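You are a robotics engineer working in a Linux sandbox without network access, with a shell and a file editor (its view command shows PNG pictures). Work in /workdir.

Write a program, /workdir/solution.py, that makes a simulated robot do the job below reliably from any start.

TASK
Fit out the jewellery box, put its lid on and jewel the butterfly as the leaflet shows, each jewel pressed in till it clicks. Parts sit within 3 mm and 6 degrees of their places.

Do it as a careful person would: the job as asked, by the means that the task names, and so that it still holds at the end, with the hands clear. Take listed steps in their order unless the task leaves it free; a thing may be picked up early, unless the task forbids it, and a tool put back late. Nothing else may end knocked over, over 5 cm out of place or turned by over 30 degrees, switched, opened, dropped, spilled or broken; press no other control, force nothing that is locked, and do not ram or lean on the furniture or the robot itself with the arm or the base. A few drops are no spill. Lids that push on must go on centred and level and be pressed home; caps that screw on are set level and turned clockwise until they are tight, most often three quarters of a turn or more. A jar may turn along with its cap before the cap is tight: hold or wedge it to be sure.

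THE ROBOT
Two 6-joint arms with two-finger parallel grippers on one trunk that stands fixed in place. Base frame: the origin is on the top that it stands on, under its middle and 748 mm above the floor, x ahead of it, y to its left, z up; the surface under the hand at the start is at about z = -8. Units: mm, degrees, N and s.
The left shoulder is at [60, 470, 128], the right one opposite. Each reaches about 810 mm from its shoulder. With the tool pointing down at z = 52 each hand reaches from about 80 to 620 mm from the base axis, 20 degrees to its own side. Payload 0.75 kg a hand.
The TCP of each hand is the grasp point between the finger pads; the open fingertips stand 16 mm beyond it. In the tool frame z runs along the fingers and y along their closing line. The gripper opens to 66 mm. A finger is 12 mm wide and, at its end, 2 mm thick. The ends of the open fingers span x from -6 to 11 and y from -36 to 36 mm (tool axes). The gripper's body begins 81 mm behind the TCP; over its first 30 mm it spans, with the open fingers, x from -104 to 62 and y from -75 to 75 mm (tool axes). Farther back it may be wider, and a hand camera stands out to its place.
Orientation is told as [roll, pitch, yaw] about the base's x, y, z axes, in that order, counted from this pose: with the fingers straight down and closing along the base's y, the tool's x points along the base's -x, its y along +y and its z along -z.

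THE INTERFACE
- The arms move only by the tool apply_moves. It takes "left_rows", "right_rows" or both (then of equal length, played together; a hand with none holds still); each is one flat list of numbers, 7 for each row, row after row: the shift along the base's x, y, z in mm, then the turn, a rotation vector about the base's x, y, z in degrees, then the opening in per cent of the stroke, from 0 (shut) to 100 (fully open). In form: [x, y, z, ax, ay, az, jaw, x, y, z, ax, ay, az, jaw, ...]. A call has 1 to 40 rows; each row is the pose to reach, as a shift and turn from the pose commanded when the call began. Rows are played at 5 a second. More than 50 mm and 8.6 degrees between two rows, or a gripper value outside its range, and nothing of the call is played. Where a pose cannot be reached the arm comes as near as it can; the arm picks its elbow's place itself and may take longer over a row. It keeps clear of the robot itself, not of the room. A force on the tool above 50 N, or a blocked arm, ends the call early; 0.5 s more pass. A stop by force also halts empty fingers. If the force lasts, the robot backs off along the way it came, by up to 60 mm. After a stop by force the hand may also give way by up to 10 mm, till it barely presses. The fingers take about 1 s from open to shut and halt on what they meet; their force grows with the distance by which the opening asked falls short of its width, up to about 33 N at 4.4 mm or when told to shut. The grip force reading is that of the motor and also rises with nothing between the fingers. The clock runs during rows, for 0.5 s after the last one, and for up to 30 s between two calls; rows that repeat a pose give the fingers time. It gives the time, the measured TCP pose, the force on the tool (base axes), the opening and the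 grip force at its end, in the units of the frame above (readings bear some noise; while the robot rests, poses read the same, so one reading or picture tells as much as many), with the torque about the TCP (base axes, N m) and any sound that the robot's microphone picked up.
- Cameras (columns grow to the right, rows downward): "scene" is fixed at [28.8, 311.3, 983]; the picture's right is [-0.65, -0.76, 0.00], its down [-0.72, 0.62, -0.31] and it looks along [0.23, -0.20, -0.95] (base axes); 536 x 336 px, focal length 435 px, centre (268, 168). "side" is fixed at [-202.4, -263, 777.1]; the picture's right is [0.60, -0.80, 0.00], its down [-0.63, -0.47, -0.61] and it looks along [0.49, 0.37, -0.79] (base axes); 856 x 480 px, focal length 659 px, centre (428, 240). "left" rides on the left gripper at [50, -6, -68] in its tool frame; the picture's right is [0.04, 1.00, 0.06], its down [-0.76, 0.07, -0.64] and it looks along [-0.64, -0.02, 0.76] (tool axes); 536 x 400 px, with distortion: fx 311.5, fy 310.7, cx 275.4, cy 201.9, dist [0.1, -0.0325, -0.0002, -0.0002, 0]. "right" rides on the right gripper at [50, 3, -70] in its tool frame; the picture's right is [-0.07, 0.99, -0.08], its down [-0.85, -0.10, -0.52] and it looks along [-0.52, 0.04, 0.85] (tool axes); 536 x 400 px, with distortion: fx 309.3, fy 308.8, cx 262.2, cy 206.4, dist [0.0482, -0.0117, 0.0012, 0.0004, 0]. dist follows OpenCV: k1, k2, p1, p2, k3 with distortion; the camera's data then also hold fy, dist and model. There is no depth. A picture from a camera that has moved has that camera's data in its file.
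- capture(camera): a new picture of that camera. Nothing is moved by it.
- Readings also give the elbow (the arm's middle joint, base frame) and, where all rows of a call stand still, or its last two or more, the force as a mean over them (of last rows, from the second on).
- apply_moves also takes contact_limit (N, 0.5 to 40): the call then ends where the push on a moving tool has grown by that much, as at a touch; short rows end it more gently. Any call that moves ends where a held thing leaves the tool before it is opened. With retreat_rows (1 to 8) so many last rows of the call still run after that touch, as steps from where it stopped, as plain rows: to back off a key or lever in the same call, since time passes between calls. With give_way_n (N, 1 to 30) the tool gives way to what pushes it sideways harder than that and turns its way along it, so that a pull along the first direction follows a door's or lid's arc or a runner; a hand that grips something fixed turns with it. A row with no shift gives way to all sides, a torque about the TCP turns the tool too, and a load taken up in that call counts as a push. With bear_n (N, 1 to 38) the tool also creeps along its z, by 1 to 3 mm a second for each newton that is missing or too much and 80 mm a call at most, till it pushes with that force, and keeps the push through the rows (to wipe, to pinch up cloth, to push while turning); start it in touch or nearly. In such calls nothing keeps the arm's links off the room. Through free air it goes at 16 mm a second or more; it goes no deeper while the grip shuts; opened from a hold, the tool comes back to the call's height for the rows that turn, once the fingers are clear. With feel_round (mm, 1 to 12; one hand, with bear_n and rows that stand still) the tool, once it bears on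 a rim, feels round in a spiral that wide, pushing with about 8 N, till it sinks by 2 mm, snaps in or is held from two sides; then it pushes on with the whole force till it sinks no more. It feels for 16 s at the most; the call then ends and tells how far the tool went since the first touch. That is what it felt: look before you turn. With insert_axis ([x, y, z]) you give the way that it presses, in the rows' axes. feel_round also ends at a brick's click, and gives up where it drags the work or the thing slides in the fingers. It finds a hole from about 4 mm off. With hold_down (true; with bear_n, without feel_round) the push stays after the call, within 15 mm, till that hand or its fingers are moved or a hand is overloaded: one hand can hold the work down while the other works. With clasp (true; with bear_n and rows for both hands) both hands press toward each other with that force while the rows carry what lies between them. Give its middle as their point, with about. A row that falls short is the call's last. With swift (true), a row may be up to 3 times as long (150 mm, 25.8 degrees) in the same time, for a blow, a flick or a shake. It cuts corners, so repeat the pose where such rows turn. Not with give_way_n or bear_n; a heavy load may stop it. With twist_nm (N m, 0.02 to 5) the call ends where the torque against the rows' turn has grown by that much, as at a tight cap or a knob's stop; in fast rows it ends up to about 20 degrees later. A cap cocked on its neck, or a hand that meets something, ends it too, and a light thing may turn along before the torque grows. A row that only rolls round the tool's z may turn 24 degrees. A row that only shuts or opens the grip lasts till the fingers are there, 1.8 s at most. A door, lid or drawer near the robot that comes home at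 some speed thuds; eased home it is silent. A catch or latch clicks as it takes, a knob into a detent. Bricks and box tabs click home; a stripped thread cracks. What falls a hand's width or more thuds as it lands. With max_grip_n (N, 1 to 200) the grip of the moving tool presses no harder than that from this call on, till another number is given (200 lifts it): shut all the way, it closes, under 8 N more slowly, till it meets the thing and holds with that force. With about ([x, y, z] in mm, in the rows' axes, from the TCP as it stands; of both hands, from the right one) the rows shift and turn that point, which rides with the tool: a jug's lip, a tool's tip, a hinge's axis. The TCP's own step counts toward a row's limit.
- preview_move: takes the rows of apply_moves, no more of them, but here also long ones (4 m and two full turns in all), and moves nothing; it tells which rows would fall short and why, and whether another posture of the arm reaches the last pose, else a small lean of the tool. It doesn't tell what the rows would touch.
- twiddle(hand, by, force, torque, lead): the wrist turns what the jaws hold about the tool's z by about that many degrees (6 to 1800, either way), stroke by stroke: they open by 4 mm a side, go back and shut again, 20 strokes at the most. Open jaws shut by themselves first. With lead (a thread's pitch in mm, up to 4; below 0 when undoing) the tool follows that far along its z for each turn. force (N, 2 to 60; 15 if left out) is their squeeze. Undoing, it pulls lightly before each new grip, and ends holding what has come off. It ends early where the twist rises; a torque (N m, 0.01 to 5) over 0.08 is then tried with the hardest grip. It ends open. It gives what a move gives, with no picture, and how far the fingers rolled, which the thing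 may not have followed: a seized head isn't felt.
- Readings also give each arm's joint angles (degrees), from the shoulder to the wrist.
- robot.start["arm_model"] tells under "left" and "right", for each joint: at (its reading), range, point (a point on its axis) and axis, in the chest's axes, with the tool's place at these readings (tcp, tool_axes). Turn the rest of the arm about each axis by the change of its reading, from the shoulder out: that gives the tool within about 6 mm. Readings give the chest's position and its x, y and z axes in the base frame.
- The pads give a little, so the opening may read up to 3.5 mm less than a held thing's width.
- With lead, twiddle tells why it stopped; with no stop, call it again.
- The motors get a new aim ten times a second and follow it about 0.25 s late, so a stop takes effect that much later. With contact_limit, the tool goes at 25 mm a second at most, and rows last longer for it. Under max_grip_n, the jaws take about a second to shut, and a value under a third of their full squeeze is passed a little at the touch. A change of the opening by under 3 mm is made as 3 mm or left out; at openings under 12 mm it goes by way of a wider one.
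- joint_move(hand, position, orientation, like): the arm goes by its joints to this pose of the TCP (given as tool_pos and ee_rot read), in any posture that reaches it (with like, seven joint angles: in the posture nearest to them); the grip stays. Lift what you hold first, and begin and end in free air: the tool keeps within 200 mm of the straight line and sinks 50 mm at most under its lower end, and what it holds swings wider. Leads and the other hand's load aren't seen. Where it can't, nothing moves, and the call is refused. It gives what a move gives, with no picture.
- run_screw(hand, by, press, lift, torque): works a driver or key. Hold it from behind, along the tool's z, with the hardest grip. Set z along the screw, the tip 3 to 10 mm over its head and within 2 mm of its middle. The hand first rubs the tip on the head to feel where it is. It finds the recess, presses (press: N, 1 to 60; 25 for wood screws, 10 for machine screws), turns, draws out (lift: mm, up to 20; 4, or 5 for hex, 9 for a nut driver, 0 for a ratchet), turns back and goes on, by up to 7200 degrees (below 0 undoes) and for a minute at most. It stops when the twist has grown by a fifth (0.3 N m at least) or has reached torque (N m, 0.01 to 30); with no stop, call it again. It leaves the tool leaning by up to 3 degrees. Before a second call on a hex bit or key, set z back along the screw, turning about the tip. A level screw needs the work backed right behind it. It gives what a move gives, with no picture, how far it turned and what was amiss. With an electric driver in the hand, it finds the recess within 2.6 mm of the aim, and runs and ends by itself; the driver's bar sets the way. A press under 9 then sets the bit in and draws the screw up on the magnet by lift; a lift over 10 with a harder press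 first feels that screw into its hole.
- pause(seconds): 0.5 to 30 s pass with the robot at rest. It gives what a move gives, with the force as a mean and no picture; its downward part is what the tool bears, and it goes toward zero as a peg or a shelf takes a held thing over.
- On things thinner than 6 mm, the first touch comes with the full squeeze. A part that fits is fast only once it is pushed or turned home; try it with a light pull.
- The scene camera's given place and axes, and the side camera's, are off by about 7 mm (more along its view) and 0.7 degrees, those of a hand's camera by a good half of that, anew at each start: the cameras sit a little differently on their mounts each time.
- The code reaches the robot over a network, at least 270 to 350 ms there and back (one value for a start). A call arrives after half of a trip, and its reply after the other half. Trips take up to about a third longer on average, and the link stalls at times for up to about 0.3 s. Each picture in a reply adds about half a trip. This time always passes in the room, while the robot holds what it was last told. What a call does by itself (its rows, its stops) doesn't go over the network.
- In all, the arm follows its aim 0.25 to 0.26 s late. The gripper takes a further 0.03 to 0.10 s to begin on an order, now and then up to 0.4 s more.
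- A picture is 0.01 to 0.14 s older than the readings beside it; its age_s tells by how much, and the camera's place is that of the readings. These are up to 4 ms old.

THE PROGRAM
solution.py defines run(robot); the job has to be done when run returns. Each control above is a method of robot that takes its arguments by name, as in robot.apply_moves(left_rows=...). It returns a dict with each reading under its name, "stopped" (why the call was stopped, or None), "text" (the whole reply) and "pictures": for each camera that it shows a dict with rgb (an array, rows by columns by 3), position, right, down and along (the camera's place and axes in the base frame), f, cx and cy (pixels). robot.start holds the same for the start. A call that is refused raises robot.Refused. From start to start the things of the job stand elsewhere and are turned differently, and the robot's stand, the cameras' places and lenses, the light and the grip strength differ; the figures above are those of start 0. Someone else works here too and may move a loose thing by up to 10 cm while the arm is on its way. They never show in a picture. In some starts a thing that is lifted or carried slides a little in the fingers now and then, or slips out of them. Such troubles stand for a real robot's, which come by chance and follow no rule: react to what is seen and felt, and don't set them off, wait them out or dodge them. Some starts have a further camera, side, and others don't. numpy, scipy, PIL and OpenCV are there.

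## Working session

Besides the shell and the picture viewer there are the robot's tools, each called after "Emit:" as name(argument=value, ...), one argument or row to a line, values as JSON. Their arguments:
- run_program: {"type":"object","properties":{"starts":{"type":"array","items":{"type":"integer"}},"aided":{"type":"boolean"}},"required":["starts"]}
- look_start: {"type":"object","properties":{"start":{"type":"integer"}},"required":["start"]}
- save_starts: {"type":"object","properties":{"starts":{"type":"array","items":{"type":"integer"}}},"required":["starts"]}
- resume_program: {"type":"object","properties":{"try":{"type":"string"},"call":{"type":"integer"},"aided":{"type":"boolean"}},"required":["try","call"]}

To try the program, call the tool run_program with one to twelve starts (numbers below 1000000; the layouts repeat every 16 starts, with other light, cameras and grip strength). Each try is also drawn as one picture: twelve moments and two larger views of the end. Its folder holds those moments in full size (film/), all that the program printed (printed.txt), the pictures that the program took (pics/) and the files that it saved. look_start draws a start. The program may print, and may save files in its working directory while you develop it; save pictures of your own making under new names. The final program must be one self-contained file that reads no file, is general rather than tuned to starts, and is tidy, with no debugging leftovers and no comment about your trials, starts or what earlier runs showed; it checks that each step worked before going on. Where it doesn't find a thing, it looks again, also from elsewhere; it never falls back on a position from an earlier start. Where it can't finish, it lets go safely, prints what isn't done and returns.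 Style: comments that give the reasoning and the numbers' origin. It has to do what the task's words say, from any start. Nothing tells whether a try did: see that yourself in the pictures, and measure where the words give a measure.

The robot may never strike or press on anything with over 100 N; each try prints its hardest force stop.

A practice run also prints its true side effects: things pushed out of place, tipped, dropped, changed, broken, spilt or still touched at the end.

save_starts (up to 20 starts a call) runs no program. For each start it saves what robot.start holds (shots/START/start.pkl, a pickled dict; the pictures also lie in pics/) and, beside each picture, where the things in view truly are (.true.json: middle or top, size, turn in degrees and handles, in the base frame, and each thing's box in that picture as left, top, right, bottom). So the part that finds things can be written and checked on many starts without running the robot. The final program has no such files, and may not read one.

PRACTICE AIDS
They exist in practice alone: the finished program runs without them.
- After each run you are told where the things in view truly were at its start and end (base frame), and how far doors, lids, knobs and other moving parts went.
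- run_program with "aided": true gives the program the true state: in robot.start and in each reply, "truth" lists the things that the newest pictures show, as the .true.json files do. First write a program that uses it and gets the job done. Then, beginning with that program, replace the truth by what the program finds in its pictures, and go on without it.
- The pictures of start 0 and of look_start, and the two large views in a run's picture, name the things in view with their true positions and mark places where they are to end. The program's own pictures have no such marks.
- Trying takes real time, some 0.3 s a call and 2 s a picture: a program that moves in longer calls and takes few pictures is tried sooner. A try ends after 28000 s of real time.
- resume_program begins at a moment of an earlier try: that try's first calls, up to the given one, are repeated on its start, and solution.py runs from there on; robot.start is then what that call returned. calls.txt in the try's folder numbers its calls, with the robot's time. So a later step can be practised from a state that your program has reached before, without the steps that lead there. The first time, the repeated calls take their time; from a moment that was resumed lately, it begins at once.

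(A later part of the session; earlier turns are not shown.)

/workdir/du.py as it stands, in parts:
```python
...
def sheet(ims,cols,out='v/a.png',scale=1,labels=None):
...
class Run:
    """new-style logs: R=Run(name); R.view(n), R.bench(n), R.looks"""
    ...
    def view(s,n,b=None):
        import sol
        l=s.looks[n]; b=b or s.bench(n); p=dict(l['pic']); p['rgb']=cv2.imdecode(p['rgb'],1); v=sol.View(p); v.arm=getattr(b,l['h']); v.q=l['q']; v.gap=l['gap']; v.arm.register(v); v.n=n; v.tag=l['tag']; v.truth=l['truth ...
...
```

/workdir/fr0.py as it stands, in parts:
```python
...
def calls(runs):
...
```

Emit:
run_program(
  starts=[178,192,193,194,196,198,200,201,202,205,206,207],
  aided=true,
)

```text
start 178: the program ran to its end; ended at 2072 s after 918 calls; force stops 0; side effects: none; picture: runs/031_start178/film.png
truly, at the start (base frame, mm): walnut jewellery box middle [218.0, 207.0, 23.0], turned -175.0 degrees; butterfly lid middle [275.0, 429.0, 17.0], turned 66.0 degrees; long divider middle [292.0, -86.0, 23.0], turned 92.0 degrees; short divider middle [321.0, -43.0, 23.0], turned 92.0 degrees; short divider middle [351.0, -42.0, 23.0], turned 92.0 degrees; purple ring pad middle [358.0, -176.0, 25.0], turned -74.0 degrees; large teal jewel middle [306.0, 49.0, 8.0], turned -93.0 degrees; large teal jewel middle [208.0, -174.0, 14.0], turned 151.0 degrees; small pink jewel middle [243.0, -4.0, 13.0], turned -138.0 degrees; small pink jewel middle [248.0, -130.0, 13.0], turned 55.0 degrees; small blue jewel middle [353.0, 50.0, 8.0], turned 170.0 degrees; small blue jewel middle [275.0, -242.0, 7.0], turned 15.0 degrees; large purple jewel middle [246.0, -88.0, 14.0], turned -151.0 degrees; large purple jewel middle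 [212.0, 42.0, 8.0], turned -27.0 degrees; small teal jewel middle [206.0, -132.0, 13.0], turned -20.0 degrees; small teal jewel middle [204.0, -90.0, 13.0], turned 64.0 degrees
truly, at the end (base frame, mm): walnut jewellery box middle [218.0, 206.0, 23.0], turned -175.0 degrees; butterfly lid middle [218.0, 206.0, 61.0], turned -175.0 degrees; long divider middle [218.0, 206.0, 22.0], turned -175.0 degrees; short divider middle [246.0, 209.0, 22.0], turned 95.0 degrees; short divider middle [189.0, 203.0, 22.0], turned 95.0 degrees; purple ring pad middle [216.0, 235.0, 24.0], turned 8.0 degrees; large teal jewel middle [160.0, 163.0, 63.0], turned 92.0 degrees; large teal jewel middle [283.0, 173.0, 63.0], turned 85.0 degrees; small pink jewel middle [250.0, 188.0, 62.0], turned -148.0 degrees; small pink jewel middle [190.0, 183.0, 62.0], turned 79.0 degrees; small blue jewel middle [161.0, 191.0, 62.0], turned -66.0 degrees; small blue jewel middle [277.0, 201.0, 62.0], turned 89.0 degrees; large purple jewel middle [265.0, 244.0, 63.0], turned 153.0 degrees; large purple jewel middle [166.0, 236.0, 63.0], turned 96.0 degrees; small teal jewel middle [243.0, 224.0, 62.0], turned -10.0 degrees; small teal jewel middle [191.0, 220.0, 62.0], turned 114.0 degrees
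done 15 calls 918 cpu 110

start 192: the program ran to its end; ended at 2026 s after 910 calls; force stops 0; side effects: none; picture: runs/031_start192/film.png
truly, at the start (base frame, mm): walnut jewellery box middle [338.0, 182.0, 17.0], turned -143.0 degrees; butterfly lid middle [277.0, 400.0, 10.0], turned 4.0 degrees; long divider middle [343.0, -77.0, 17.0], turned 97.0 degrees; short divider middle [368.0, -31.0, 17.0], turned 97.0 degrees; short divider middle [398.0, -28.0, 17.0], turned 97.0 degrees; purple ring pad middle [397.0, -137.0, 18.0], turned -96.0 degrees; large teal jewel middle [246.0, -4.0, 7.0], turned 81.0 degrees; large teal jewel middle [293.0, -40.0, 7.0], turned 119.0 degrees; small pink jewel middle [302.0, -124.0, 7.0], turned -120.0 degrees; small pink jewel middle [256.0, -87.0, 7.0], turned -37.0 degrees; small blue jewel middle [277.0, 46.0, 1.0], turned -121.0 degrees; small blue jewel middle [288.0, 1.0, 7.0], turned -81.0 degrees; large purple jewel middle [221.0, -186.0, 2.0], turned 109.0 degrees; large purple jewel middle [298.0, -82.0, 7.0], turned -164.0 degrees; small teal jewel middle [261.0, -129.0, 7.0], turned -123.0 degrees; small teal jewel middle [307.0, -166.0, 7.0], turned -96.0 degrees
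truly, at the end (base frame, mm): walnut jewellery box middle [340.0, 178.0, 17.0], turned -144.0 degrees; butterfly lid middle [341.0, 178.0, 54.0], turned -144.0 degrees; long divider middle [340.0, 178.0, 16.0], turned -144.0 degrees; short divider middle [317.0, 160.0, 16.0], turned 126.0 degrees; short divider middle [363.0, 195.0, 16.0], turned 127.0 degrees; purple ring pad middle [323.0, 201.0, 17.0], turned -146.0 degrees; large teal jewel middle [414.0, 184.0, 56.0], turned 14.0 degrees; large teal jewel middle [314.0, 110.0, 56.0], turned -39.0 degrees; small pink jewel middle [377.0, 179.0, 56.0], turned -113.0 degrees; small pink jewel middle [329.0, 144.0, 56.0], turned 75.0 degrees; small blue jewel middle [301.0, 135.0, 56.0], turned -84.0 degrees; small blue jewel middle [394.0, 204.0, 56.0], turned -119.0 degrees; large purple jewel middle [281.0, 175.0, 56.0], turned -79.0 degrees; large purple jewel middle [361.0, 235.0, 56.0], turned 174.0 degrees; small teal jewel middle [311.0, 175.0, 56.0], turned -26.0 degrees; small teal jewel middle [353.0, 206.0, 56.0], turned 2.0 degrees
done 15 calls 910 cpu 102

start 193: the program ran to its end; ended at 2334 s after 1012 calls; force stops 0; side effects: none; picture: runs/031_start193/film.png
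truly, at the start (base frame, mm): walnut jewellery box middle [312.0, 174.0, 23.0], turned 175.0 degrees; butterfly lid middle [324.0, 387.0, 16.0], turned -46.0 degrees; long divider middle [306.0, -86.0, 23.0], turned 81.0 degrees; short divider middle [356.0, -48.0, 23.0], turned 86.0 degrees; short divider middle [398.0, -56.0, 23.0], turned 86.0 degrees; purple ring pad middle [389.0, -180.0, 25.0], turned -61.0 degrees; large teal jewel middle [282.0, 41.0, 8.0], turned 176.0 degrees; large teal jewel middle [280.0, -42.0, 13.0], turned 167.0 degrees; small pink jewel middle [177.0, -129.0, 8.0], turned 130.0 degrees; small pink jewel middle [327.0, 40.0, 8.0], turned -40.0 degrees; small blue jewel middle [274.0, -126.0, 13.0], turned 117.0 degrees; small blue jewel middle [297.0, -198.0, 8.0], turned 60.0 degrees; large purple jewel middle [247.0, -192.0, 8.0], turned -45.0 degrees; large purple jewel middle [277.0, -84.0, 13.0], turned 26.0 degrees; small teal jewel middle [238.0, -39.0, 13.0], turned 108.0 degrees; small teal jewel middle [414.0, -56.0, 8.0], turned 24.0 degrees
truly, at the end (base frame, mm): walnut jewellery box middle [312.0, 174.0, 23.0], turned 175.0 degrees; butterfly lid middle [313.0, 173.0, 60.0], turned 175.0 degrees; long divider middle [312.0, 173.0, 22.0], turned 175.0 degrees; short divider middle [283.0, 175.0, 22.0], turned -95.0 degrees; short divider middle [341.0, 171.0, 22.0], turned -95.0 degrees; purple ring pad middle [315.0, 201.0, 23.0], turned -5.0 degrees; large teal jewel middle [372.0, 130.0, 62.0], turned -159.0 degrees; large teal jewel middle [248.0, 140.0, 62.0], turned -108.0 degrees; small pink jewel middle [341.0, 151.0, 62.0], turned -51.0 degrees; small pink jewel middle [281.0, 156.0, 62.0], turned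 90.0 degrees; small blue jewel middle [370.0, 159.0, 62.0], turned 23.0 degrees; small blue jewel middle [254.0, 168.0, 62.0], turned -19.0 degrees; large purple jewel middle [365.0, 203.0, 62.0], turned 106.0 degrees; large purple jewel middle [266.0, 211.0, 62.0], turned -130.0 degrees; small teal jewel middle [288.0, 191.0, 62.0], turned 149.0 degrees; small teal jewel middle [340.0, 187.0, 62.0], turned -144.0 degrees
done 15 calls 1012 cpu 112

start 194: the program ran to its end; ended at 2002 s after 931 calls; force stops 0; side effects: kb pad was dropped, not set down; picture: runs/031_start194/film.png
truly, at the start (base frame, mm): walnut jewellery box middle [218.0, 207.0, 23.0], turned -175.0 degrees; butterfly lid middle [275.0, 429.0, 17.0], turned 66.0 degrees; long divider middle [292.0, -86.0, 23.0], turned 92.0 degrees; short divider middle [321.0, -43.0, 23.0], turned 92.0 degrees; short divider middle [351.0, -42.0, 23.0], turned 92.0 degrees; purple ring pad middle [358.0, -176.0, 25.0], turned -74.0 degrees; large teal jewel middle [306.0, 49.0, 8.0], turned -93.0 degrees; large teal jewel middle [208.0, -174.0, 14.0], turned 151.0 degrees; small pink jewel middle [243.0, -4.0, 13.0], turned -138.0 degrees; small pink jewel middle [248.0, -130.0, 13.0], turned 55.0 degrees; small blue jewel middle [353.0, 50.0, 8.0], turned 170.0 degrees; small blue jewel middle [262.0, -244.0, 7.0], turned -4.0 degrees; large purple jewel middle [246.0, -88.0, 14.0], turned -151.0 degrees; large purple jewel middle [212.0, 42.0, 8.0], turned -27.0 degrees; small teal jewel middle [206.0, -132.0, 13.0], turned -20.0 degrees; small teal jewel middle [204.0, -90.0, 13.0], turned 64.0 degrees
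truly, at the end (base frame, mm): walnut jewellery box middle [218.0, 206.0, 23.0], turned -175.0 degrees; butterfly lid middle [275.0, 429.0, 17.0], turned 66.0 degrees; long divider middle [218.0, 206.0, 22.0], turned -175.0 degrees; short divider middle [247.0, 208.0, 22.0], turned 95.0 degrees; short divider middle [189.0, 203.0, 22.0], turned 95.0 degrees; purple ring pad middle [215.0, 233.0, 33.0], turned 12.0 degrees; large teal jewel middle [306.0, 49.0, 8.0], turned -93.0 degrees; large teal jewel middle [207.0, -174.0, 14.0], turned 151.0 degrees; small pink jewel middle [243.0, -4.0, 13.0], turned -138.0 degrees; small pink jewel middle [248.0, -130.0, 13.0], turned 55.0 degrees; small blue jewel middle [353.0, 50.0, 8.0], turned 170.0 degrees; small blue jewel middle [262.0, -244.0, 7.0], turned -4.0 degrees; large purple jewel middle [246.0, -88.0, 14.0], turned -151.0 degrees; large purple jewel middle [212.0, 42.0, 8.0], turned -27.0 degrees; small teal jewel middle [206.0, -132.0, 13.0], turned -20.0 degrees; small teal jewel middle [204.0, -90.0, 13.0], turned 65.0 degrees
the ring pad is nowhere to be seen; looking again
the ring pad is nowhere to be seen; looking again
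the ring pad is nowhere to be seen; looking again
the ring pad is nowhere to be seen; looking again
the ring pad is nowhere to be seen; looking again
the ring pad is nowhere to be seen; looking again
the ring pad is nowhere to be seen; looking again
the ring pad is no longer where it was; looking again
the ring pad is no longer where it was; looking again
done 3 calls 931 cpu 204

start 196: the program ran to its end; ended at 1822 s after 774 calls; force stops 0; side effects: none; picture: runs/031_start196/film.png
truly, at the start (base frame, mm): walnut jewellery box middle [271.0, 318.0, 18.0], turned 177.0 degrees; butterfly lid middle [224.0, 609.0, 12.0], turned 105.0 degrees; long divider middle [311.0, 49.0, 19.0], turned 91.0 degrees; short divider middle [340.0, 91.0, 19.0], turned 91.0 degrees; short divider middle [370.0, 92.0, 19.0], turned 91.0 degrees; purple ring pad middle [407.0, -46.0, 15.0], turned -7.0 degrees; large teal jewel middle [202.0, 181.0, 4.0], turned 103.0 degrees; large teal jewel middle [354.0, 182.0, 4.0], turned -94.0 degrees; small pink jewel middle [223.0, 48.0, 8.0], turned -60.0 degrees; small pink jewel middle [298.0, 177.0, 3.0], turned -121.0 degrees; small blue jewel middle [222.0, 90.0, 8.0], turned -28.0 degrees; small blue jewel middle [224.0, 6.0, 8.0], turned 80.0 degrees; large purple jewel middle [224.0, -36.0, 9.0], turned -120.0 degrees; large purple jewel middle [264.0, 90.0, 9.0], turned -134.0 degrees; small teal jewel middle [266.0, -36.0, 8.0], turned 27.0 degrees; small teal jewel middle [266.0, 6.0, 8.0], turned -106.0 degrees
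truly, at the end (base frame, mm): walnut jewellery box middle [272.0, 315.0, 18.0], turned 177.0 degrees; butterfly lid middle [273.0, 315.0, 56.0], turned 177.0 degrees; long divider middle [272.0, 315.0, 17.0], turned 178.0 degrees; short divider middle [301.0, 314.0, 17.0], turned -93.0 degrees; short divider middle [243.0, 316.0, 17.0], turned -92.0 degrees; purple ring pad middle [273.0, 345.0, 19.0], turned -4.0 degrees; large teal jewel middle [209.0, 279.0, 58.0], turned 11.0 degrees; large teal jewel middle [333.0, 274.0, 58.0], turned 53.0 degrees; small pink jewel middle [302.0, 293.0, 57.0], turned -47.0 degrees; small pink jewel middle [242.0, 296.0, 57.0], turned -19.0 degrees; small blue jewel middle [330.0, 302.0, 57.0], turned 163.0 degrees; small blue jewel middle [214.0, 307.0, 57.0], turned 121.0 degrees; large purple jewel middle [324.0, 346.0, 58.0], turned -63.0 degrees; large purple jewel middle [224.0, 351.0, 58.0], turned -107.0 degrees; small teal jewel middle [299.0, 329.0, 57.0], turned -127.0 degrees; small teal jewel middle [247.0, 332.0, 57.0], turned -79.0 degrees
done 15 calls 774 cpu 90

start 198: the program ran to its end; ended at 2268 s after 979 calls; force stops 0; side effects: none; picture: runs/031_start198/film.png
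truly, at the start (base frame, mm): walnut jewellery box middle [309.0, 168.0, 20.0], turned 152.0 degrees; butterfly lid middle [287.0, 452.0, 13.0], turned -54.0 degrees; long divider middle [309.0, -76.0, 20.0], turned 87.0 degrees; short divider middle [341.0, -36.0, 20.0], turned 87.0 degrees; short divider middle [371.0, -38.0, 20.0], turned 87.0 degrees; purple ring pad middle [357.0, -194.0, 18.0], turned -40.0 degrees; large teal jewel middle [265.0, -32.0, 10.0], turned 88.0 degrees; large teal jewel middle [263.0, -74.0, 10.0], turned 115.0 degrees; small pink jewel middle [261.0, -116.0, 10.0], turned -97.0 degrees; small pink jewel middle [290.0, 55.0, 4.0], turned -116.0 degrees; small blue jewel middle [223.0, -30.0, 10.0], turned -132.0 degrees; small blue jewel middle [263.0, -184.0, 3.0], turned -81.0 degrees; large purple jewel middle [201.0, -215.0, 5.0], turned 129.0 degrees; large purple jewel middle [226.0, 12.0, 10.0], turned -141.0 degrees; small teal jewel middle [219.0, -113.0, 10.0], turned 147.0 degrees; small teal jewel middle [397.0, 52.0, 4.0], turned -180.0 degrees
truly, at the end (base frame, mm): walnut jewellery box middle [310.0, 167.0, 20.0], turned 152.0 degrees; butterfly lid middle [311.0, 166.0, 57.0], turned 152.0 degrees; long divider middle [310.0, 167.0, 19.0], turned 152.0 degrees; short divider middle [336.0, 153.0, 19.0], turned -118.0 degrees; short divider middle [285.0, 181.0, 19.0], turned -118.0 degrees; purple ring pad middle [325.0, 192.0, 20.0], turned -26.0 degrees; large teal jewel middle [238.0, 162.0, 59.0], turned 59.0 degrees; large teal jewel middle [347.0, 104.0, 59.0], turned -34.0 degrees; small pink jewel middle [328.0, 135.0, 59.0], turned -171.0 degrees; small pink jewel middle [275.0, 163.0, 59.0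], turned -160.0 degrees; small blue jewel middle [255.0, 185.0, 59.0], turned -10.0 degrees; small blue jewel middle [357.0, 130.0, 59.0], turned 60.0 degrees; large purple jewel middle [371.0, 173.0, 59.0], turned 56.0 degrees; large purple jewel middle [283.0, 220.0, 59.0], turned -96.0 degrees; small teal jewel middle [341.0, 168.0, 59.0], turned 59.0 degrees; small teal jewel middle [295.0, 193.0, 59.0], turned -179.0 degrees
done 15 calls 979 cpu 115

start 200: the program ran to its end; ended at 2170 s after 936 calls; force stops 0; side effects: none; picture: runs/031_start200/film.png
truly, at the start (base frame, mm): walnut jewellery box middle [293.0, 136.0, 16.0], turned 95.0 degrees; butterfly lid middle [279.0, 439.0, 10.0], turned -77.0 degrees; long divider middle [326.0, -104.0, 16.0], turned 96.0 degrees; short divider middle [362.0, -71.0, 16.0], turned -95.0 degrees; short divider middle [391.0, -64.0, 16.0], turned 95.0 degrees; purple ring pad middle [397.0, -164.0, 18.0], turned -9.0 degrees; large teal jewel middle [230.0, -30.0, 7.0], turned 169.0 degrees; large teal jewel middle [276.0, -67.0, 7.0], turned 133.0 degrees; small pink jewel middle [238.0, -113.0, 6.0], turned -169.0 degrees; small pink jewel middle [203.0, 16.0, 1.0], turned 82.0 degrees; small blue jewel middle [243.0, -155.0, 6.0], turned 28.0 degrees; small blue jewel middle [285.0, -151.0, 6.0], turned -47.0 degrees; large purple jewel middle [247.0, -197.0, 7.0], turned 107.0 degrees; large purple jewel middle [280.0, -109.0, 7.0], turned 62.0 degrees; small teal jewel middle [289.0, -192.0, 6.0], turned -16.0 degrees; small teal jewel middle [234.0, -71.0, 6.0], turned -156.0 degrees
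truly, at the end (base frame, mm): walnut jewellery box middle [293.0, 135.0, 16.0], turned 95.0 degrees; butterfly lid middle [294.0, 135.0, 54.0], turned 95.0 degrees; long divider middle [293.0, 135.0, 15.0], turned 95.0 degrees; short divider middle [291.0, 164.0, 15.0], turned -175.0 degrees; short divider middle [296.0, 106.0, 15.0], turned 5.0 degrees; purple ring pad middle [321.0, 138.0, 17.0], turned -81.0 degrees; large teal jewel middle [251.0, 193.0, 56.0], turned -81.0 degrees; large teal jewel middle [261.0, 70.0, 56.0], turned -131.0 degrees; small pink jewel middle [277.0, 103.0, 55.0], turned -57.0 degrees; small pink jewel middle [272.0, 163.0, 55.0], turned 13.0 degrees; small blue jewel middle [279.0, 192.0, 55.0], turned 19.0 degrees; small blue jewel middle [289.0, 76.0, 55.0], turned 168.0 degrees; large purple jewel middle [332.0, 88.0, 56.0], turned -8.0 degrees; large purple jewel middle [324.0, 187.0, 56.0], turned 38.0 degrees; small teal jewel middle [312.0, 110.0, 55.0], turned -100.0 degrees; small teal jewel middle [308.0, 162.0, 55.0], turned -106.0 degrees
done 15 calls 936 cpu 99

start 201: the program ran to its end; ended at 2261 s after 967 calls; force stops 0; side effects: none; picture: runs/031_start201/film.png
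truly, at the start (base frame, mm): walnut jewellery box middle [348.0, 143.0, 18.0], turned -179.0 degrees; butterfly lid middle [345.0, 353.0, 11.0], turned 56.0 degrees; long divider middle [332.0, -59.0, 18.0], turned 86.0 degrees; short divider middle [365.0, -19.0, 18.0], turned 86.0 degrees; short divider middle [407.0, -16.0, 18.0], turned 85.0 degrees; purple ring pad middle [374.0, -128.0, 20.0], turned 63.0 degrees; large teal jewel middle [289.0, -14.0, 9.0], turned 126.0 degrees; large teal jewel middle [286.0, -56.0, 9.0], turned 59.0 degrees; small pink jewel middle [211.0, -118.0, 1.0], turned -157.0 degrees; small pink jewel middle [284.0, -98.0, 8.0], turned 144.0 degrees; small blue jewel middle [244.0, -53.0, 8.0], turned 3.0 degrees; small blue jewel middle [343.0, -194.0, 3.0], turned -178.0 degrees; large purple jewel middle [239.0, -137.0, 9.0], turned 164.0 degrees; large purple jewel middle [250.0, 30.0, 9.0], turned -175.0 degrees; small teal jewel middle [292.0, 28.0, 8.0], turned 17.0 degrees; small teal jewel middle [247.0, -11.0, 8.0], turned -35.0 degrees
truly, at the end (base frame, mm): walnut jewellery box middle [350.0, 142.0, 18.0], turned -178.0 degrees; butterfly lid middle [351.0, 141.0, 55.0], turned -178.0 degrees; long divider middle [350.0, 142.0, 17.0], turned -178.0 degrees; short divider middle [320.0, 141.0, 17.0], turned 92.0 degrees; short divider middle [379.0, 142.0, 17.0], turned -88.0 degrees; purple ring pad middle [349.0, 169.0, 18.0], turned -178.0 degrees; large teal jewel middle [290.0, 102.0, 58.0], turned -159.0 degrees; large teal jewel middle [414.0, 105.0, 58.0], turned -150.0 degrees; small pink jewel middle [381.0, 122.0, 57.0], turned -15.0 degrees; small pink jewel middle [321.0, 120.0, 57.0], turned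 -94.0 degrees; small blue jewel middle [293.0, 130.0, 57.0], turned -41.0 degrees; small blue jewel middle [409.0, 133.0, 57.0], turned 71.0 degrees; large purple jewel middle [400.0, 177.0, 58.0], turned -150.0 degrees; large purple jewel middle [300.0, 174.0, 58.0], turned 37.0 degrees; small teal jewel middle [376.0, 158.0, 57.0], turned -41.0 degrees; small teal jewel middle [324.0, 157.0, 57.0], turned -94.0 degrees
done 15 calls 967 cpu 139

start 202: the program ran to its end; ended at 2088 s after 931 calls; force stops 0; side effects: none; picture: runs/031_start202/film.png
truly, at the start (base frame, mm): walnut jewellery box middle [213.0, 184.0, 24.0], turned -85.0 degrees; butterfly lid middle [285.0, 423.0, 18.0], turned -106.0 degrees; long divider middle [294.0, -84.0, 24.0], turned 86.0 degrees; short divider middle [326.0, -44.0, 24.0], turned 88.0 degrees; short divider middle [356.0, -45.0, 24.0], turned 88.0 degrees; purple ring pad middle [332.0, -142.0, 26.0], turned -178.0 degrees; large teal jewel middle [167.0, 32.0, 10.0], turned -16.0 degrees; large teal jewel middle [296.0, 49.0, 10.0], turned -174.0 degrees; small pink jewel middle [282.0, -194.0, 8.0], turned -146.0 degrees; small pink jewel middle [250.0, 39.0, 9.0], turned -36.0 degrees; small blue jewel middle [247.0, -125.0, 14.0], turned -124.0 degrees; small blue jewel middle [206.0, -81.0, 14.0], turned -5.0 degrees; large purple jewel middle [203.0, -165.0, 15.0], turned 110.0 degrees; large purple jewel middle [250.0, -41.0, 15.0], turned 21.0 degrees; small teal jewel middle [208.0, -39.0, 14.0], turned 71.0 degrees; small teal jewel middle [245.0, -167.0, 14.0], turned -23.0 degrees
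truly, at the end (base frame, mm): walnut jewellery box middle [213.0, 179.0, 24.0], turned -84.0 degrees; butterfly lid middle [214.0, 178.0, 62.0], turned -84.0 degrees; long divider middle [214.0, 179.0, 23.0], turned -84.0 degrees; short divider middle [211.0, 208.0, 23.0], turned -174.0 degrees; short divider middle [217.0, 150.0, 23.0], turned -174.0 degrees; purple ring pad middle [186.0, 175.0, 25.0], turned 95.0 degrees; large teal jewel middle [245.0, 244.0, 64.0], turned 110.0 degrees; large teal jewel middle [258.0, 121.0, 64.0], turned -3.0 degrees; small pink jewel middle [230.0, 211.0, 63.0], turned -168.0 degrees; small pink jewel middle [237.0, 151.0, 63.0], turned 179.0 degrees; small blue jewel middle [217.0, 237.0, 63.0], turned -158.0 degrees; small blue jewel middle [230.0, 122.0, 63.0], turned 151.0 degrees; large purple jewel middle [174.0, 224.0, 64.0], turned 137.0 degrees; large purple jewel middle [185.0, 125.0, 64.0], turned -33.0 degrees; small teal jewel middle [201.0, 151.0, 63.0], turned -148.0 degrees; small teal jewel middle [195.0, 203.0, 63.0], turned 123.0 degrees
the jewel has shifted in the fingers; looking again
done 15 calls 931 cpu 107

start 205: the program ran to its end; ended at 2056 s after 887 calls; force stops 0; side effects: none; picture: runs/031_start205/film.png
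truly, at the start (base frame, mm): walnut jewellery box middle [263.0, 138.0, 21.0], turned 44.0 degrees; butterfly lid middle [284.0, 441.0, 15.0], turned -148.0 degrees; long divider middle [342.0, -87.0, 22.0], turned 93.0 degrees; short divider middle [370.0, -43.0, 22.0], turned 93.0 degrees; short divider middle [400.0, -42.0, 22.0], turned -87.0 degrees; purple ring pad middle [432.0, -198.0, 18.0], turned -40.0 degrees; large teal jewel middle [250.0, -7.0, 12.0], turned -103.0 degrees; large teal jewel middle [258.0, -175.0, 12.0], turned 58.0 degrees; small pink jewel middle [254.0, -91.0, 11.0], turned 5.0 degrees; small pink jewel middle [298.0, -131.0, 11.0], turned 100.0 degrees; small blue jewel middle [292.0, -5.0, 11.0], turned -87.0 degrees; small blue jewel middle [326.0, -207.0, 6.0], turned -53.0 degrees; large purple jewel middle [296.0, -89.0, 12.0], turned -51.0 degrees; large purple jewel middle [294.0, -47.0, 12.0], turned 5.0 degrees; small teal jewel middle [252.0, -49.0, 11.0], turned -44.0 degrees; small teal jewel middle [256.0, -133.0, 11.0], turned -161.0 degrees
truly, at the end (base frame, mm): walnut jewellery box middle [265.0, 136.0, 21.0], turned 43.0 degrees; butterfly lid middle [265.0, 137.0, 59.0], turned 43.0 degrees; long divider middle [265.0, 135.0, 20.0], turned 43.0 degrees; short divider middle [286.0, 155.0, 20.0], turned 133.0 degrees; short divider middle [244.0, 115.0, 20.0], turned -47.0 degrees; purple ring pad middle [285.0, 115.0, 22.0], turned -137.0 degrees; large teal jewel middle [285.0, 207.0, 61.0], turned 105.0 degrees; large teal jewel middle [194.0, 122.0, 61.0], turned -154.0 degrees; small pink jewel middle [230.0, 131.0, 60.0], turned 63.0 degrees; small pink jewel middle [273.0, 172.0, 60.0], turned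 144.0 degrees; small blue jewel middle [216.0, 104.0, 60.0], turned 92.0 degrees; small blue jewel middle [301.0, 183.0, 60.0], turned 140.0 degrees; large purple jewel middle [252.0, 78.0, 61.0], turned -38.0 degrees; large purple jewel middle [325.0, 146.0, 61.0], turned -132.0 degrees; small teal jewel middle [295.0, 143.0, 60.0], turned 151.0 degrees; small teal jewel middle [257.0, 107.0, 60.0], turned 32.0 degrees
done 15 calls 887 cpu 107

start 206: the program ran to its end; ended at 1742 s after 780 calls; force stops 0; side effects: none; picture: runs/031_start206/film.png
truly, at the start (base frame, mm): walnut jewellery box middle [274.0, 239.0, 22.0], turned -85.0 degrees; butterfly lid middle [312.0, 539.0, 15.0], turned -177.0 degrees; long divider middle [289.0, -22.0, 22.0], turned 84.0 degrees; short divider middle [334.0, 8.0, 22.0], turned 86.0 degrees; short divider middle [353.0, 13.0, 22.0], turned 84.0 degrees; purple ring pad middle [348.0, -122.0, 23.0], turned -148.0 degrees; large teal jewel middle [210.0, 70.0, 12.0], turned -63.0 degrees; large teal jewel middle [243.0, -18.0, 12.0], turned -89.0 degrees; small pink jewel middle [202.0, -13.0, 12.0], turned -6.0 degrees; small pink jewel middle [263.0, 110.0, 7.0], turned -6.0 degrees; small blue jewel middle [239.0, -59.0, 12.0], turned 144.0 degrees; small blue jewel middle [291.0, -133.0, 5.0], turned -84.0 degrees; large purple jewel middle [204.0, -124.0, 7.0], turned -106.0 degrees; large purple jewel middle [248.0, 24.0, 12.0], turned -11.0 degrees; small teal jewel middle [197.0, -55.0, 12.0], turned -147.0 degrees; small teal jewel middle [206.0, 28.0, 12.0], turned 38.0 degrees
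truly, at the end (base frame, mm): walnut jewellery box middle [275.0, 238.0, 22.0], turned -85.0 degrees; butterfly lid middle [275.0, 238.0, 59.0], turned -85.0 degrees; long divider middle [275.0, 238.0, 21.0], turned 95.0 degrees; short divider middle [273.0, 266.0, 21.0], turned 5.0 degrees; short divider middle [278.0, 209.0, 21.0], turned -175.0 degrees; purple ring pad middle [245.0, 234.0, 22.0], turned 96.0 degrees; large teal jewel middle [319.0, 179.0, 61.0], turned -27.0 degrees; large teal jewel middle [307.0, 303.0, 61.0], turned 37.0 degrees; small pink jewel middle [298.0, 210.0, 61.0], turned 15.0 degrees; small pink jewel middle [292.0, 269.0, 61.0], turned 180.0 degrees; small blue jewel middle [291.0, 181.0, 61.0], turned 150.0 degrees; small blue jewel middle [280.0, 296.0, 61.0], turned -57.0 degrees; large purple jewel middle [237.0, 284.0, 61.0], turned -59.0 degrees; large purple jewel middle [246.0, 185.0, 61.0], turned -51.0 degrees; small teal jewel middle [257.0, 262.0, 61.0], turned 24.0 degrees; small teal jewel middle [262.0, 210.0, 61.0], turned 43.0 degrees
done 15 calls 780 cpu 97

start 207: the program ran to its end; ended at 2064 s after 871 calls; force stops 0; side effects: none; picture: runs/031_start207/film.png
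truly, at the start (base frame, mm): walnut jewellery box middle [304.0, 167.0, 18.0], turned 105.0 degrees; butterfly lid middle [268.0, 462.0, 11.0], turned -2.0 degrees; long divider middle [293.0, -92.0, 18.0], turned 84.0 degrees; short divider middle [335.0, -53.0, 18.0], turned 87.0 degrees; short divider middle [365.0, -55.0, 18.0], turned 87.0 degrees; purple ring pad middle [370.0, -183.0, 20.0], turned -25.0 degrees; large teal jewel middle [259.0, -49.0, 9.0], turned -104.0 degrees; large teal jewel middle [257.0, -91.0, 9.0], turned -28.0 degrees; small pink jewel middle [254.0, -133.0, 8.0], turned 37.0 degrees; small pink jewel middle [273.0, 35.0, 3.0], turned -41.0 degrees; small blue jewel middle [203.0, 39.0, 3.0], turned 115.0 degrees; small blue jewel middle [213.0, -130.0, 8.0], turned 95.0 degrees; large purple jewel middle [220.0, -5.0, 9.0], turned 165.0 degrees; large purple jewel middle [210.0, -172.0, 9.0], turned -159.0 degrees; small teal jewel middle [252.0, -175.0, 8.0], turned 55.0 degrees; small teal jewel middle [215.0, -88.0, 8.0], turned 123.0 degrees
truly, at the end (base frame, mm): walnut jewellery box middle [305.0, 166.0, 18.0], turned 105.0 degrees; butterfly lid middle [305.0, 166.0, 55.0], turned 105.0 degrees; long divider middle [305.0, 166.0, 17.0], turned 105.0 degrees; short divider middle [297.0, 194.0, 17.0], turned 15.0 degrees; short divider middle [313.0, 138.0, 17.0], turned 15.0 degrees; purple ring pad middle [335.0, 175.0, 18.0], turned -75.0 degrees; large teal jewel middle [285.0, 96.0, 58.0], turned -134.0 degrees; large teal jewel middle [252.0, 216.0, 58.0], turned -13.0 degrees; small pink jewel middle [294.0, 132.0, 57.0], turned 42.0 degrees; small pink jewel middle [278.0, 190.0, 57.0], turned -41.0 degrees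; small blue jewel middle [280.0, 219.0, 57.0], turned 84.0 degrees; small blue jewel middle [311.0, 107.0, 57.0], turned -115.0 degrees; large purple jewel middle [351.0, 127.0, 58.0], turned -150.0 degrees; large purple jewel middle [325.0, 223.0, 58.0], turned 12.0 degrees; small teal jewel middle [328.0, 145.0, 57.0], turned 76.0 degrees; small teal jewel middle [314.0, 195.0, 57.0], turned 154.0 degrees
done 15 calls 871 cpu 100
```

```bash
cd /workdir && export OMP_NUM_THREADS=1 && awk '/===== 3/{f=1} f' runs/031_start194/notes.txt | cut -c1-185 | grep -v take_stock | head -44
```

```text
245 630s ===== 3 ring pad
250 646s inspect right True ['ring pad'] [ 360.6 -179.1   24.1] y-74 t2 TRUE purple ri [ 358 -176   25] y-74 t0 
250 646s plan right lean 0 at [0.  0.  2.5] cost 1.15 open 60.00 VIA TABLE 0.5s
255 665s track ring pad 3 True 0.74/112 [-0.1 -1.  -0.2  0.  -0.  -0.2]
257 668s track ring pad 1 True 0.71/111 [-0.2 -0.1  0.2  0.  -0.  -0. ]
259 674s lower from [-0.4 -0.7 -0. ] to [-0.4 -0.7 -0. ] push 4.50
261 676s check_hold gap 35.80 0.80/110 [ 0.5 -0.1  0.6 -0.2 -3.9  0.3]  slid [ 1.  -0.1  0.1] [-0.2 -3.8  0.3] TRUE purple ri [ 357 -176   25] y-74 t0
264 687s check_hold gap 35.60 0.75/104 [ 0.1 -0.  -0.2 -0.1 -0.   0. ]  slid [ 1.1 -0.1 -0.1] [-0.3 -3.9  0.4] TRUE purple ri [122  54  39] y61 t3
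269 698s lower from [ 1.  -0.8  5.4] to [-2.8 -0.8  0.4] push 14.20
277 719s inspect left True ['ring pad'] [130.9  55.2  14. ] y60 t2 TRUE purple ri [126  57  14] y60 t0 
277 719s plan left lean -10 at [-0.  -0.5  2.7] cost 3.33 open 55.00 direct 0.4s
282 736s track ring pad 3 True 0.74/118 [ 0.5  0.3  1.  -0.  -0.   0. ]
284 739s track ring pad 1 True 0.67/104 [-0.  -0.3 -0.  -0.  -0.   0.2]
286 745s lower from [-0.4  0.2  0.1] to [-0.4  0.2  0.1] push 4.50
288 747s check_hold gap 32.30 0.88/113 [-1.6 -0.   2.2  1.1  1.4 -0.3]  slid [-1.  -0.2  2.1] [ 1.1  1.4 -0.3] TRUE purple ri [125  57  14] y60 t0
292 766s check_hold gap 32.00 0.66/86 [-0.  -0.   0.1  0.4  0.1  0.1]  slid [-1.  -0.2  2.2] [ 1.4  1.6 -0.1] TRUE purple ri [217 229 114] y5 t1
292 766s track box 3 True 0.99/117 [-0.2  0.1 -0.  -0.  -0.  -0.1]
294 770s check_hold gap 32.00 0.68/89 [ 0.2 -0.  -0.3  0.   0.5 -0.1]  slid [-0.6 -0.3  1.9] [ 1.5  2.1 -0.2] TRUE purple ri [216 229  76] y5 t1
294 770s track box 1 True 0.94/72 [ 0.3  0.4  0.  -0.  -0.   0. ]
298 785s lower from [0.5 0.3 4.9] to [ 0.5  0.1 -0.7] push 5.00
305 798s track box 3 True 0.87/340 [-0.4  0.  -0.2 -0.   0.   0. ]
305 798s in_host 0.29/91 [-1.3 -0.1 -9.7  1.5 -5.8 -0.1]
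305 798s inspect left FAILED ['ring pad'] [222.  231.9  34.6] y4 t0 TRUE purple ri [215 233  33] y12 t90 off [ 0.1 -0.5 11.7 -0.1 -0.1 -0.1]
328 847s track box 3 True 0.93/416 [-0.  -0.6  0.1  0.   0.   0. ]
328 847s in_host 0.44/123 [ -0.3   1.5  -3.1 -17.6  -1.2   7.3]
328 847s inspect left FAILED ['ring pad'] [222.5 231.6  45.5] y0 t0 TRUE purple ri [215 233  33] y12 t90 off [ 0.6 -0.3 22.5  0.  -0.  -4.2]
378 941s track box 3 True 0.94/417 [-0.  -0.  -0.1  0.   0.  -0.1]
378 941s in_host 0.46/124 [  0.7   2.2   5.6 -26.    6.    5.5]
378 941s inspect left FAILED ['ring pad'] [222.6 231.6  45.4] y-0 t0 TRUE purple ri [215 233  33] y12 t90 off [ 0.6 -0.3 22.5 -0.  -0.  -4.2]
378 941s TROUBLE the ring pad is nowhere to be seen
385 956s track box 4 True 0.88/570 [ 0.4 -0.2  0.1  0.   0.  -0. ]
385 956s locate box [224.6 203.2  -2.6] y-176 t0 TRUE walnut je [218 206  23] y-175 t0
453 1086s track box 3 True 0.93/431 [-0.6  0.  -0.   0.   0.   0. ]
453 1086s in_host 0.40/114 [ -0.6   2.1  -2.3 -15.9  -0.5   7.5]
453 1086s inspect left FAILED ['ring pad'] [219.4 228.8  45.4] y0 t0 TRUE purple ri [215 233  33] y12 t90 off [-2.7 -3.1 22.5 -0.  -0.  -4.1]
453 1086s TROUBLE the ring pad is nowhere to be seen
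460 1101s track box 4 True 0.89/573 [-0.1  0.2  0.  -0.   0.   0. ]
460 1101s locate box [224.2 203.2  -2.6] y-176 t0 TRUE walnut je [218 206  23] y-175 t0
528 1228s track box 3 True 0.92/424 [-0.2 -0.3  0.1  0.   0.   0. ]
528 1228s in_host 0.40/111 [  1.2   2.6   6.8 -26.8   3.9   6.1]
528 1228s inspect left FAILED ['ring pad'] [222.4 228.5  45.5] y0 t0 TRUE purple ri [215 233  33] y12 t90 off [ 0.3 -3.3 22.5  0.  -0.  -4.1]
528 1228s TROUBLE the ring pad is nowhere to be seen
535 1243s track box 4 True 0.90/576 [ 0.1 -0.1  0.3 -0.   0.   0. ]
535 1243s locate box [224.3 203.1  -2.4] y-176 t0 TRUE walnut je [218 206  23] y-175 t0
```

```bash
cd /workdir && export OMP_NUM_THREADS=1 && python3 traj.py 031_start194 294 305 | cut -c1-150; grep -n "PAD\|def pad_edges" -A0 src/40_shapes.py; sed -n '/^def pad_edges/,/^def [a-o]/p' src/40_shapes.py; python3 - <<'EOF'
import du,cv2,numpy as np
R=du.Run('031_start194')
for n in range(295,302):
    c=R.calls[n]
    if 'r' in c: print(n,c['tag'][:2],c['r']['left_finger_gap'],c['r']['left_ee_rot'])
du.sheet([R.view(n).rgb[30:370,100:440] for n in (288,294,303,305)],4,labels=(288,294,303,305))
EOF
```

```text
294 look [([218.0, 206.0, 23.0], -175.0, 0), ([216.0, 229.0, 76.0], 5.0, 1)]
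295 gli seat [ 0.4 -4.6 47.1  0.5  0.1 -0.1] F [-0.1 -0.6  5.3] rows 4
296 gli seat [ 0.6  0.3 17.   0.6  0.2  0.2] F [-0.4 -0.6  4.6] rows 40
297 gli lowe [-0.1  0.6 15.   0.4 -0.1 -0.2] F [ 0.7 -0.1  4.4] rows 3
298 gli lowe [ 0.4  0.2 11.4  0.5 -0.  -0.2] F [-0.1 -1.7  5. ] rows 4
299 jaw let_ [ 1.5  1.3 10.9  0.5 -0.2  0.1] F [ 0.9 -1.4  3.7] rows 2
300 gli let_ [ 1.9  1.  74.9  0.7 -0.1 -0. ] F [ 1.6 -2.8 -6.8] rows 12
301 jaw look [ 1.6  0.8 75.8  0.4 -0.  -0.1] F [ 2.2 -6.  -4. ] rows 2
302 swi trav [  5.4   0.5  76.7 -26.1  -0.9 -13.7] F [ 6.1 -7.8  0.5] rows 8
303 look [([218.0, 206.0, 23.0], -175.0, 0), ([211.0, 235.0, 104.0], -12.0, 27)]
304 swi trav [236.3 260.1  98. ] F [-0.3 -0.4  6. ] rows 13
305 look [([218.0, 206.0, 23.0], -175.0, 0), ([215.0, 233.0, 33.0], 12.0, 90)]
86:PAD_HALVES = np.array([22.5, 25.0, 15.5])
87:PAD_BLOCK = grid((-22.5, 22.5), (-24.5, 24.5), (-15.5, 4.5))
--
89:PAD_ROLLS = [np.vstack([BALL * 5.8 + corner for corner in grid((-16.5, 16.5), (y - 2.6, y + 2.6), (8.5,))])
--
107:def pad_edges(eye, in_cell=False):
--
109:    block = Outline(PAD_BLOCK, eye)
110:    rolls = [Outline(points, eye) for points in sorted(PAD_ROLLS, key=lambda points: norm(points.mean(0) - eye))]
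def pad_edges(eye, in_cell=False):
    """The pad's purple outline, and its rolls, which are lighter than their grooves and than the gaps in its cell."""
    block = Outline(PAD_BLOCK, eye)
    rolls = [Outline(points, eye) for points in sorted(PAD_ROLLS, key=lambda points: norm(points.mean(0) - eye))]
    rim = block.edges(PURPLE, 2.5)
    edges = [] if in_cell else [select(rim, ~np.any([roll.covers(rim) for roll in rolls], 0))]
    for k, roll in enumerate(rolls):
        rim = roll.edges(PURPLE, 2.5)
        inner = np.any([other.covers(rim) for other in [block] + rolls[k + 1:]], 0) | in_cell
        rim[2][inner] = BRIGHTER
        hidden = [nearer.covers(rim) for nearer in rolls[:k]] + [inner & (eye[2] < 0.3 * norm(eye))]
        edges.append(select(rim, ~np.any(hidden, 0)))
    return join(*edges)


def jewel_edges(radius, colour, eye):
295 ['glide', 'seat'] 32.0 [0.4, -15.8, 89.0]
296 ['glide', 'seat'] 32.0 [0.7, -15.8, 88.9]
297 ['glide', 'lower'] 32.0 [0.4, -15.7, 88.5]
298 ['glide', 'lower'] 32.0 [0.5, -15.7, 88.5]
299 ['jaws', 'let_go'] 55.0 [0.3, -15.8, 88.8]
300 ['glide', 'let_go'] 55.0 [0.1, -16.1, 89.4]
301 ['jaws', 'look_at'] 66.0 [0.2, -15.8, 89.3]
```

View /workdir/v/a.png

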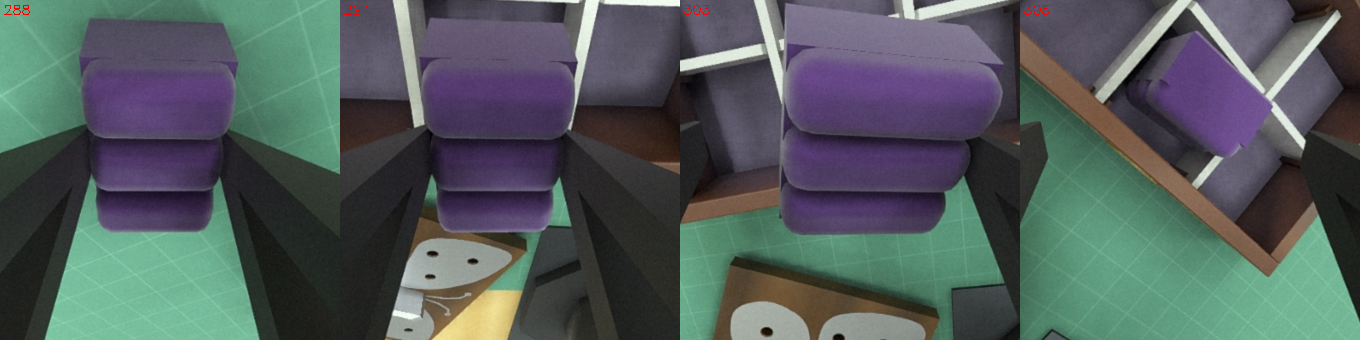

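```bash
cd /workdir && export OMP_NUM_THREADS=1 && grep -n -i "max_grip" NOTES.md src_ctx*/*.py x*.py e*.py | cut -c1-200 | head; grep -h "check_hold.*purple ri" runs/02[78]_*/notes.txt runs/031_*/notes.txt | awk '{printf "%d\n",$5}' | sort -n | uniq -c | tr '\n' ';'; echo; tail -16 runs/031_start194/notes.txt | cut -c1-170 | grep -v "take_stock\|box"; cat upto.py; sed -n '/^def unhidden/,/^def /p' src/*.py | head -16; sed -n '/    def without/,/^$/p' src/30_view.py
```

```text
     28 30;     37 31;     47 32;     57 33;     18 34;     23 35;      4 36;      4 37;
907 1945s in_host 0.41/116 [  1.1   6.1   9.8 -19.3   5.1   4.8]
907 1945s inspect left True ['ring pad'] [221.  228.8  31.5] y-169 t96 TRUE purple ri [215 233  33] y12 t90 off [ 1.7  2.9  8.7 95.5  4.6  6.2]
907 1945s plan left lean -90 at [ -0. -12.   0.] cost 1.97 open 55.00 VIA TABLE 0.6s
911 1956s track ring pad 3 True 0.52/53 [ 0.1  0.4  1.  -0.  -0.   0.8]
913 1959s track ring pad 1 FAILED 0.43/43 [0.  0.1 0.1 0.  0.  0.2]
913 1959s TROUBLE the ring pad is no longer where it was
925 1981s in_host 0.39/116 [ 0.7 -1.6  3.2 -0.7  6.1  4.7]
925 1981s inspect left True ['ring pad'] [222.9 231.6  31.9] y-169 t88 TRUE purple ri [215 233  33] y12 t90 off [-0.4  0.9  9.  88.1  7.7  3. ]
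925 1981s plan left lean 90 at [ 0. 12.  0.] cost 2.12 open 55.00 VIA TABLE 0.6s
929 1994s track ring pad 3 FAILED 0.47/67 [-1.3 -0.3  0.7  0.   0.   1.5]
929 1994s TROUBLE the ring pad is no longer where it was
931 2002s MARK end
UPTO = 10
def unhidden(edges, eye, blocks):
    """Those edge points that no block (lowest corner, highest corner) hides from the eye."""
    points = edges[0]
    ray = eye - points + 1e-9
    keep = np.ones(len(points), bool)
    for low, high in blocks:
        a, b = (np.add(low, 0.1) - points) / ray, (np.add(high, -0.1) - points) / ray
        keep &= np.minimum(a, b).max(1).clip(0) > np.maximum(a, b).min(1)
    return select(edges, keep)


class Outline:
    """The outline of a convex body, given by points on it, as an eye sees it."""

    def __init__(self, points, eye):
        right = unit(np.cross(Z + 1e-4 * X, eye))
    def without(self, things):
        """The same view with these things blanked out."""
        view = copy.copy(self)
        view.free = self.free.copy()
        for thing in things:
            outline = cv2.convexHull(self.project(apply(thing.pose, thing.hull)).clip(-9999, 9999).astype(np.int32))
            cv2.fillConvexPoly(view.free, outline, 0)
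            cv2.polylines(view.free, [outline], True, 0, 3)
        return view
```

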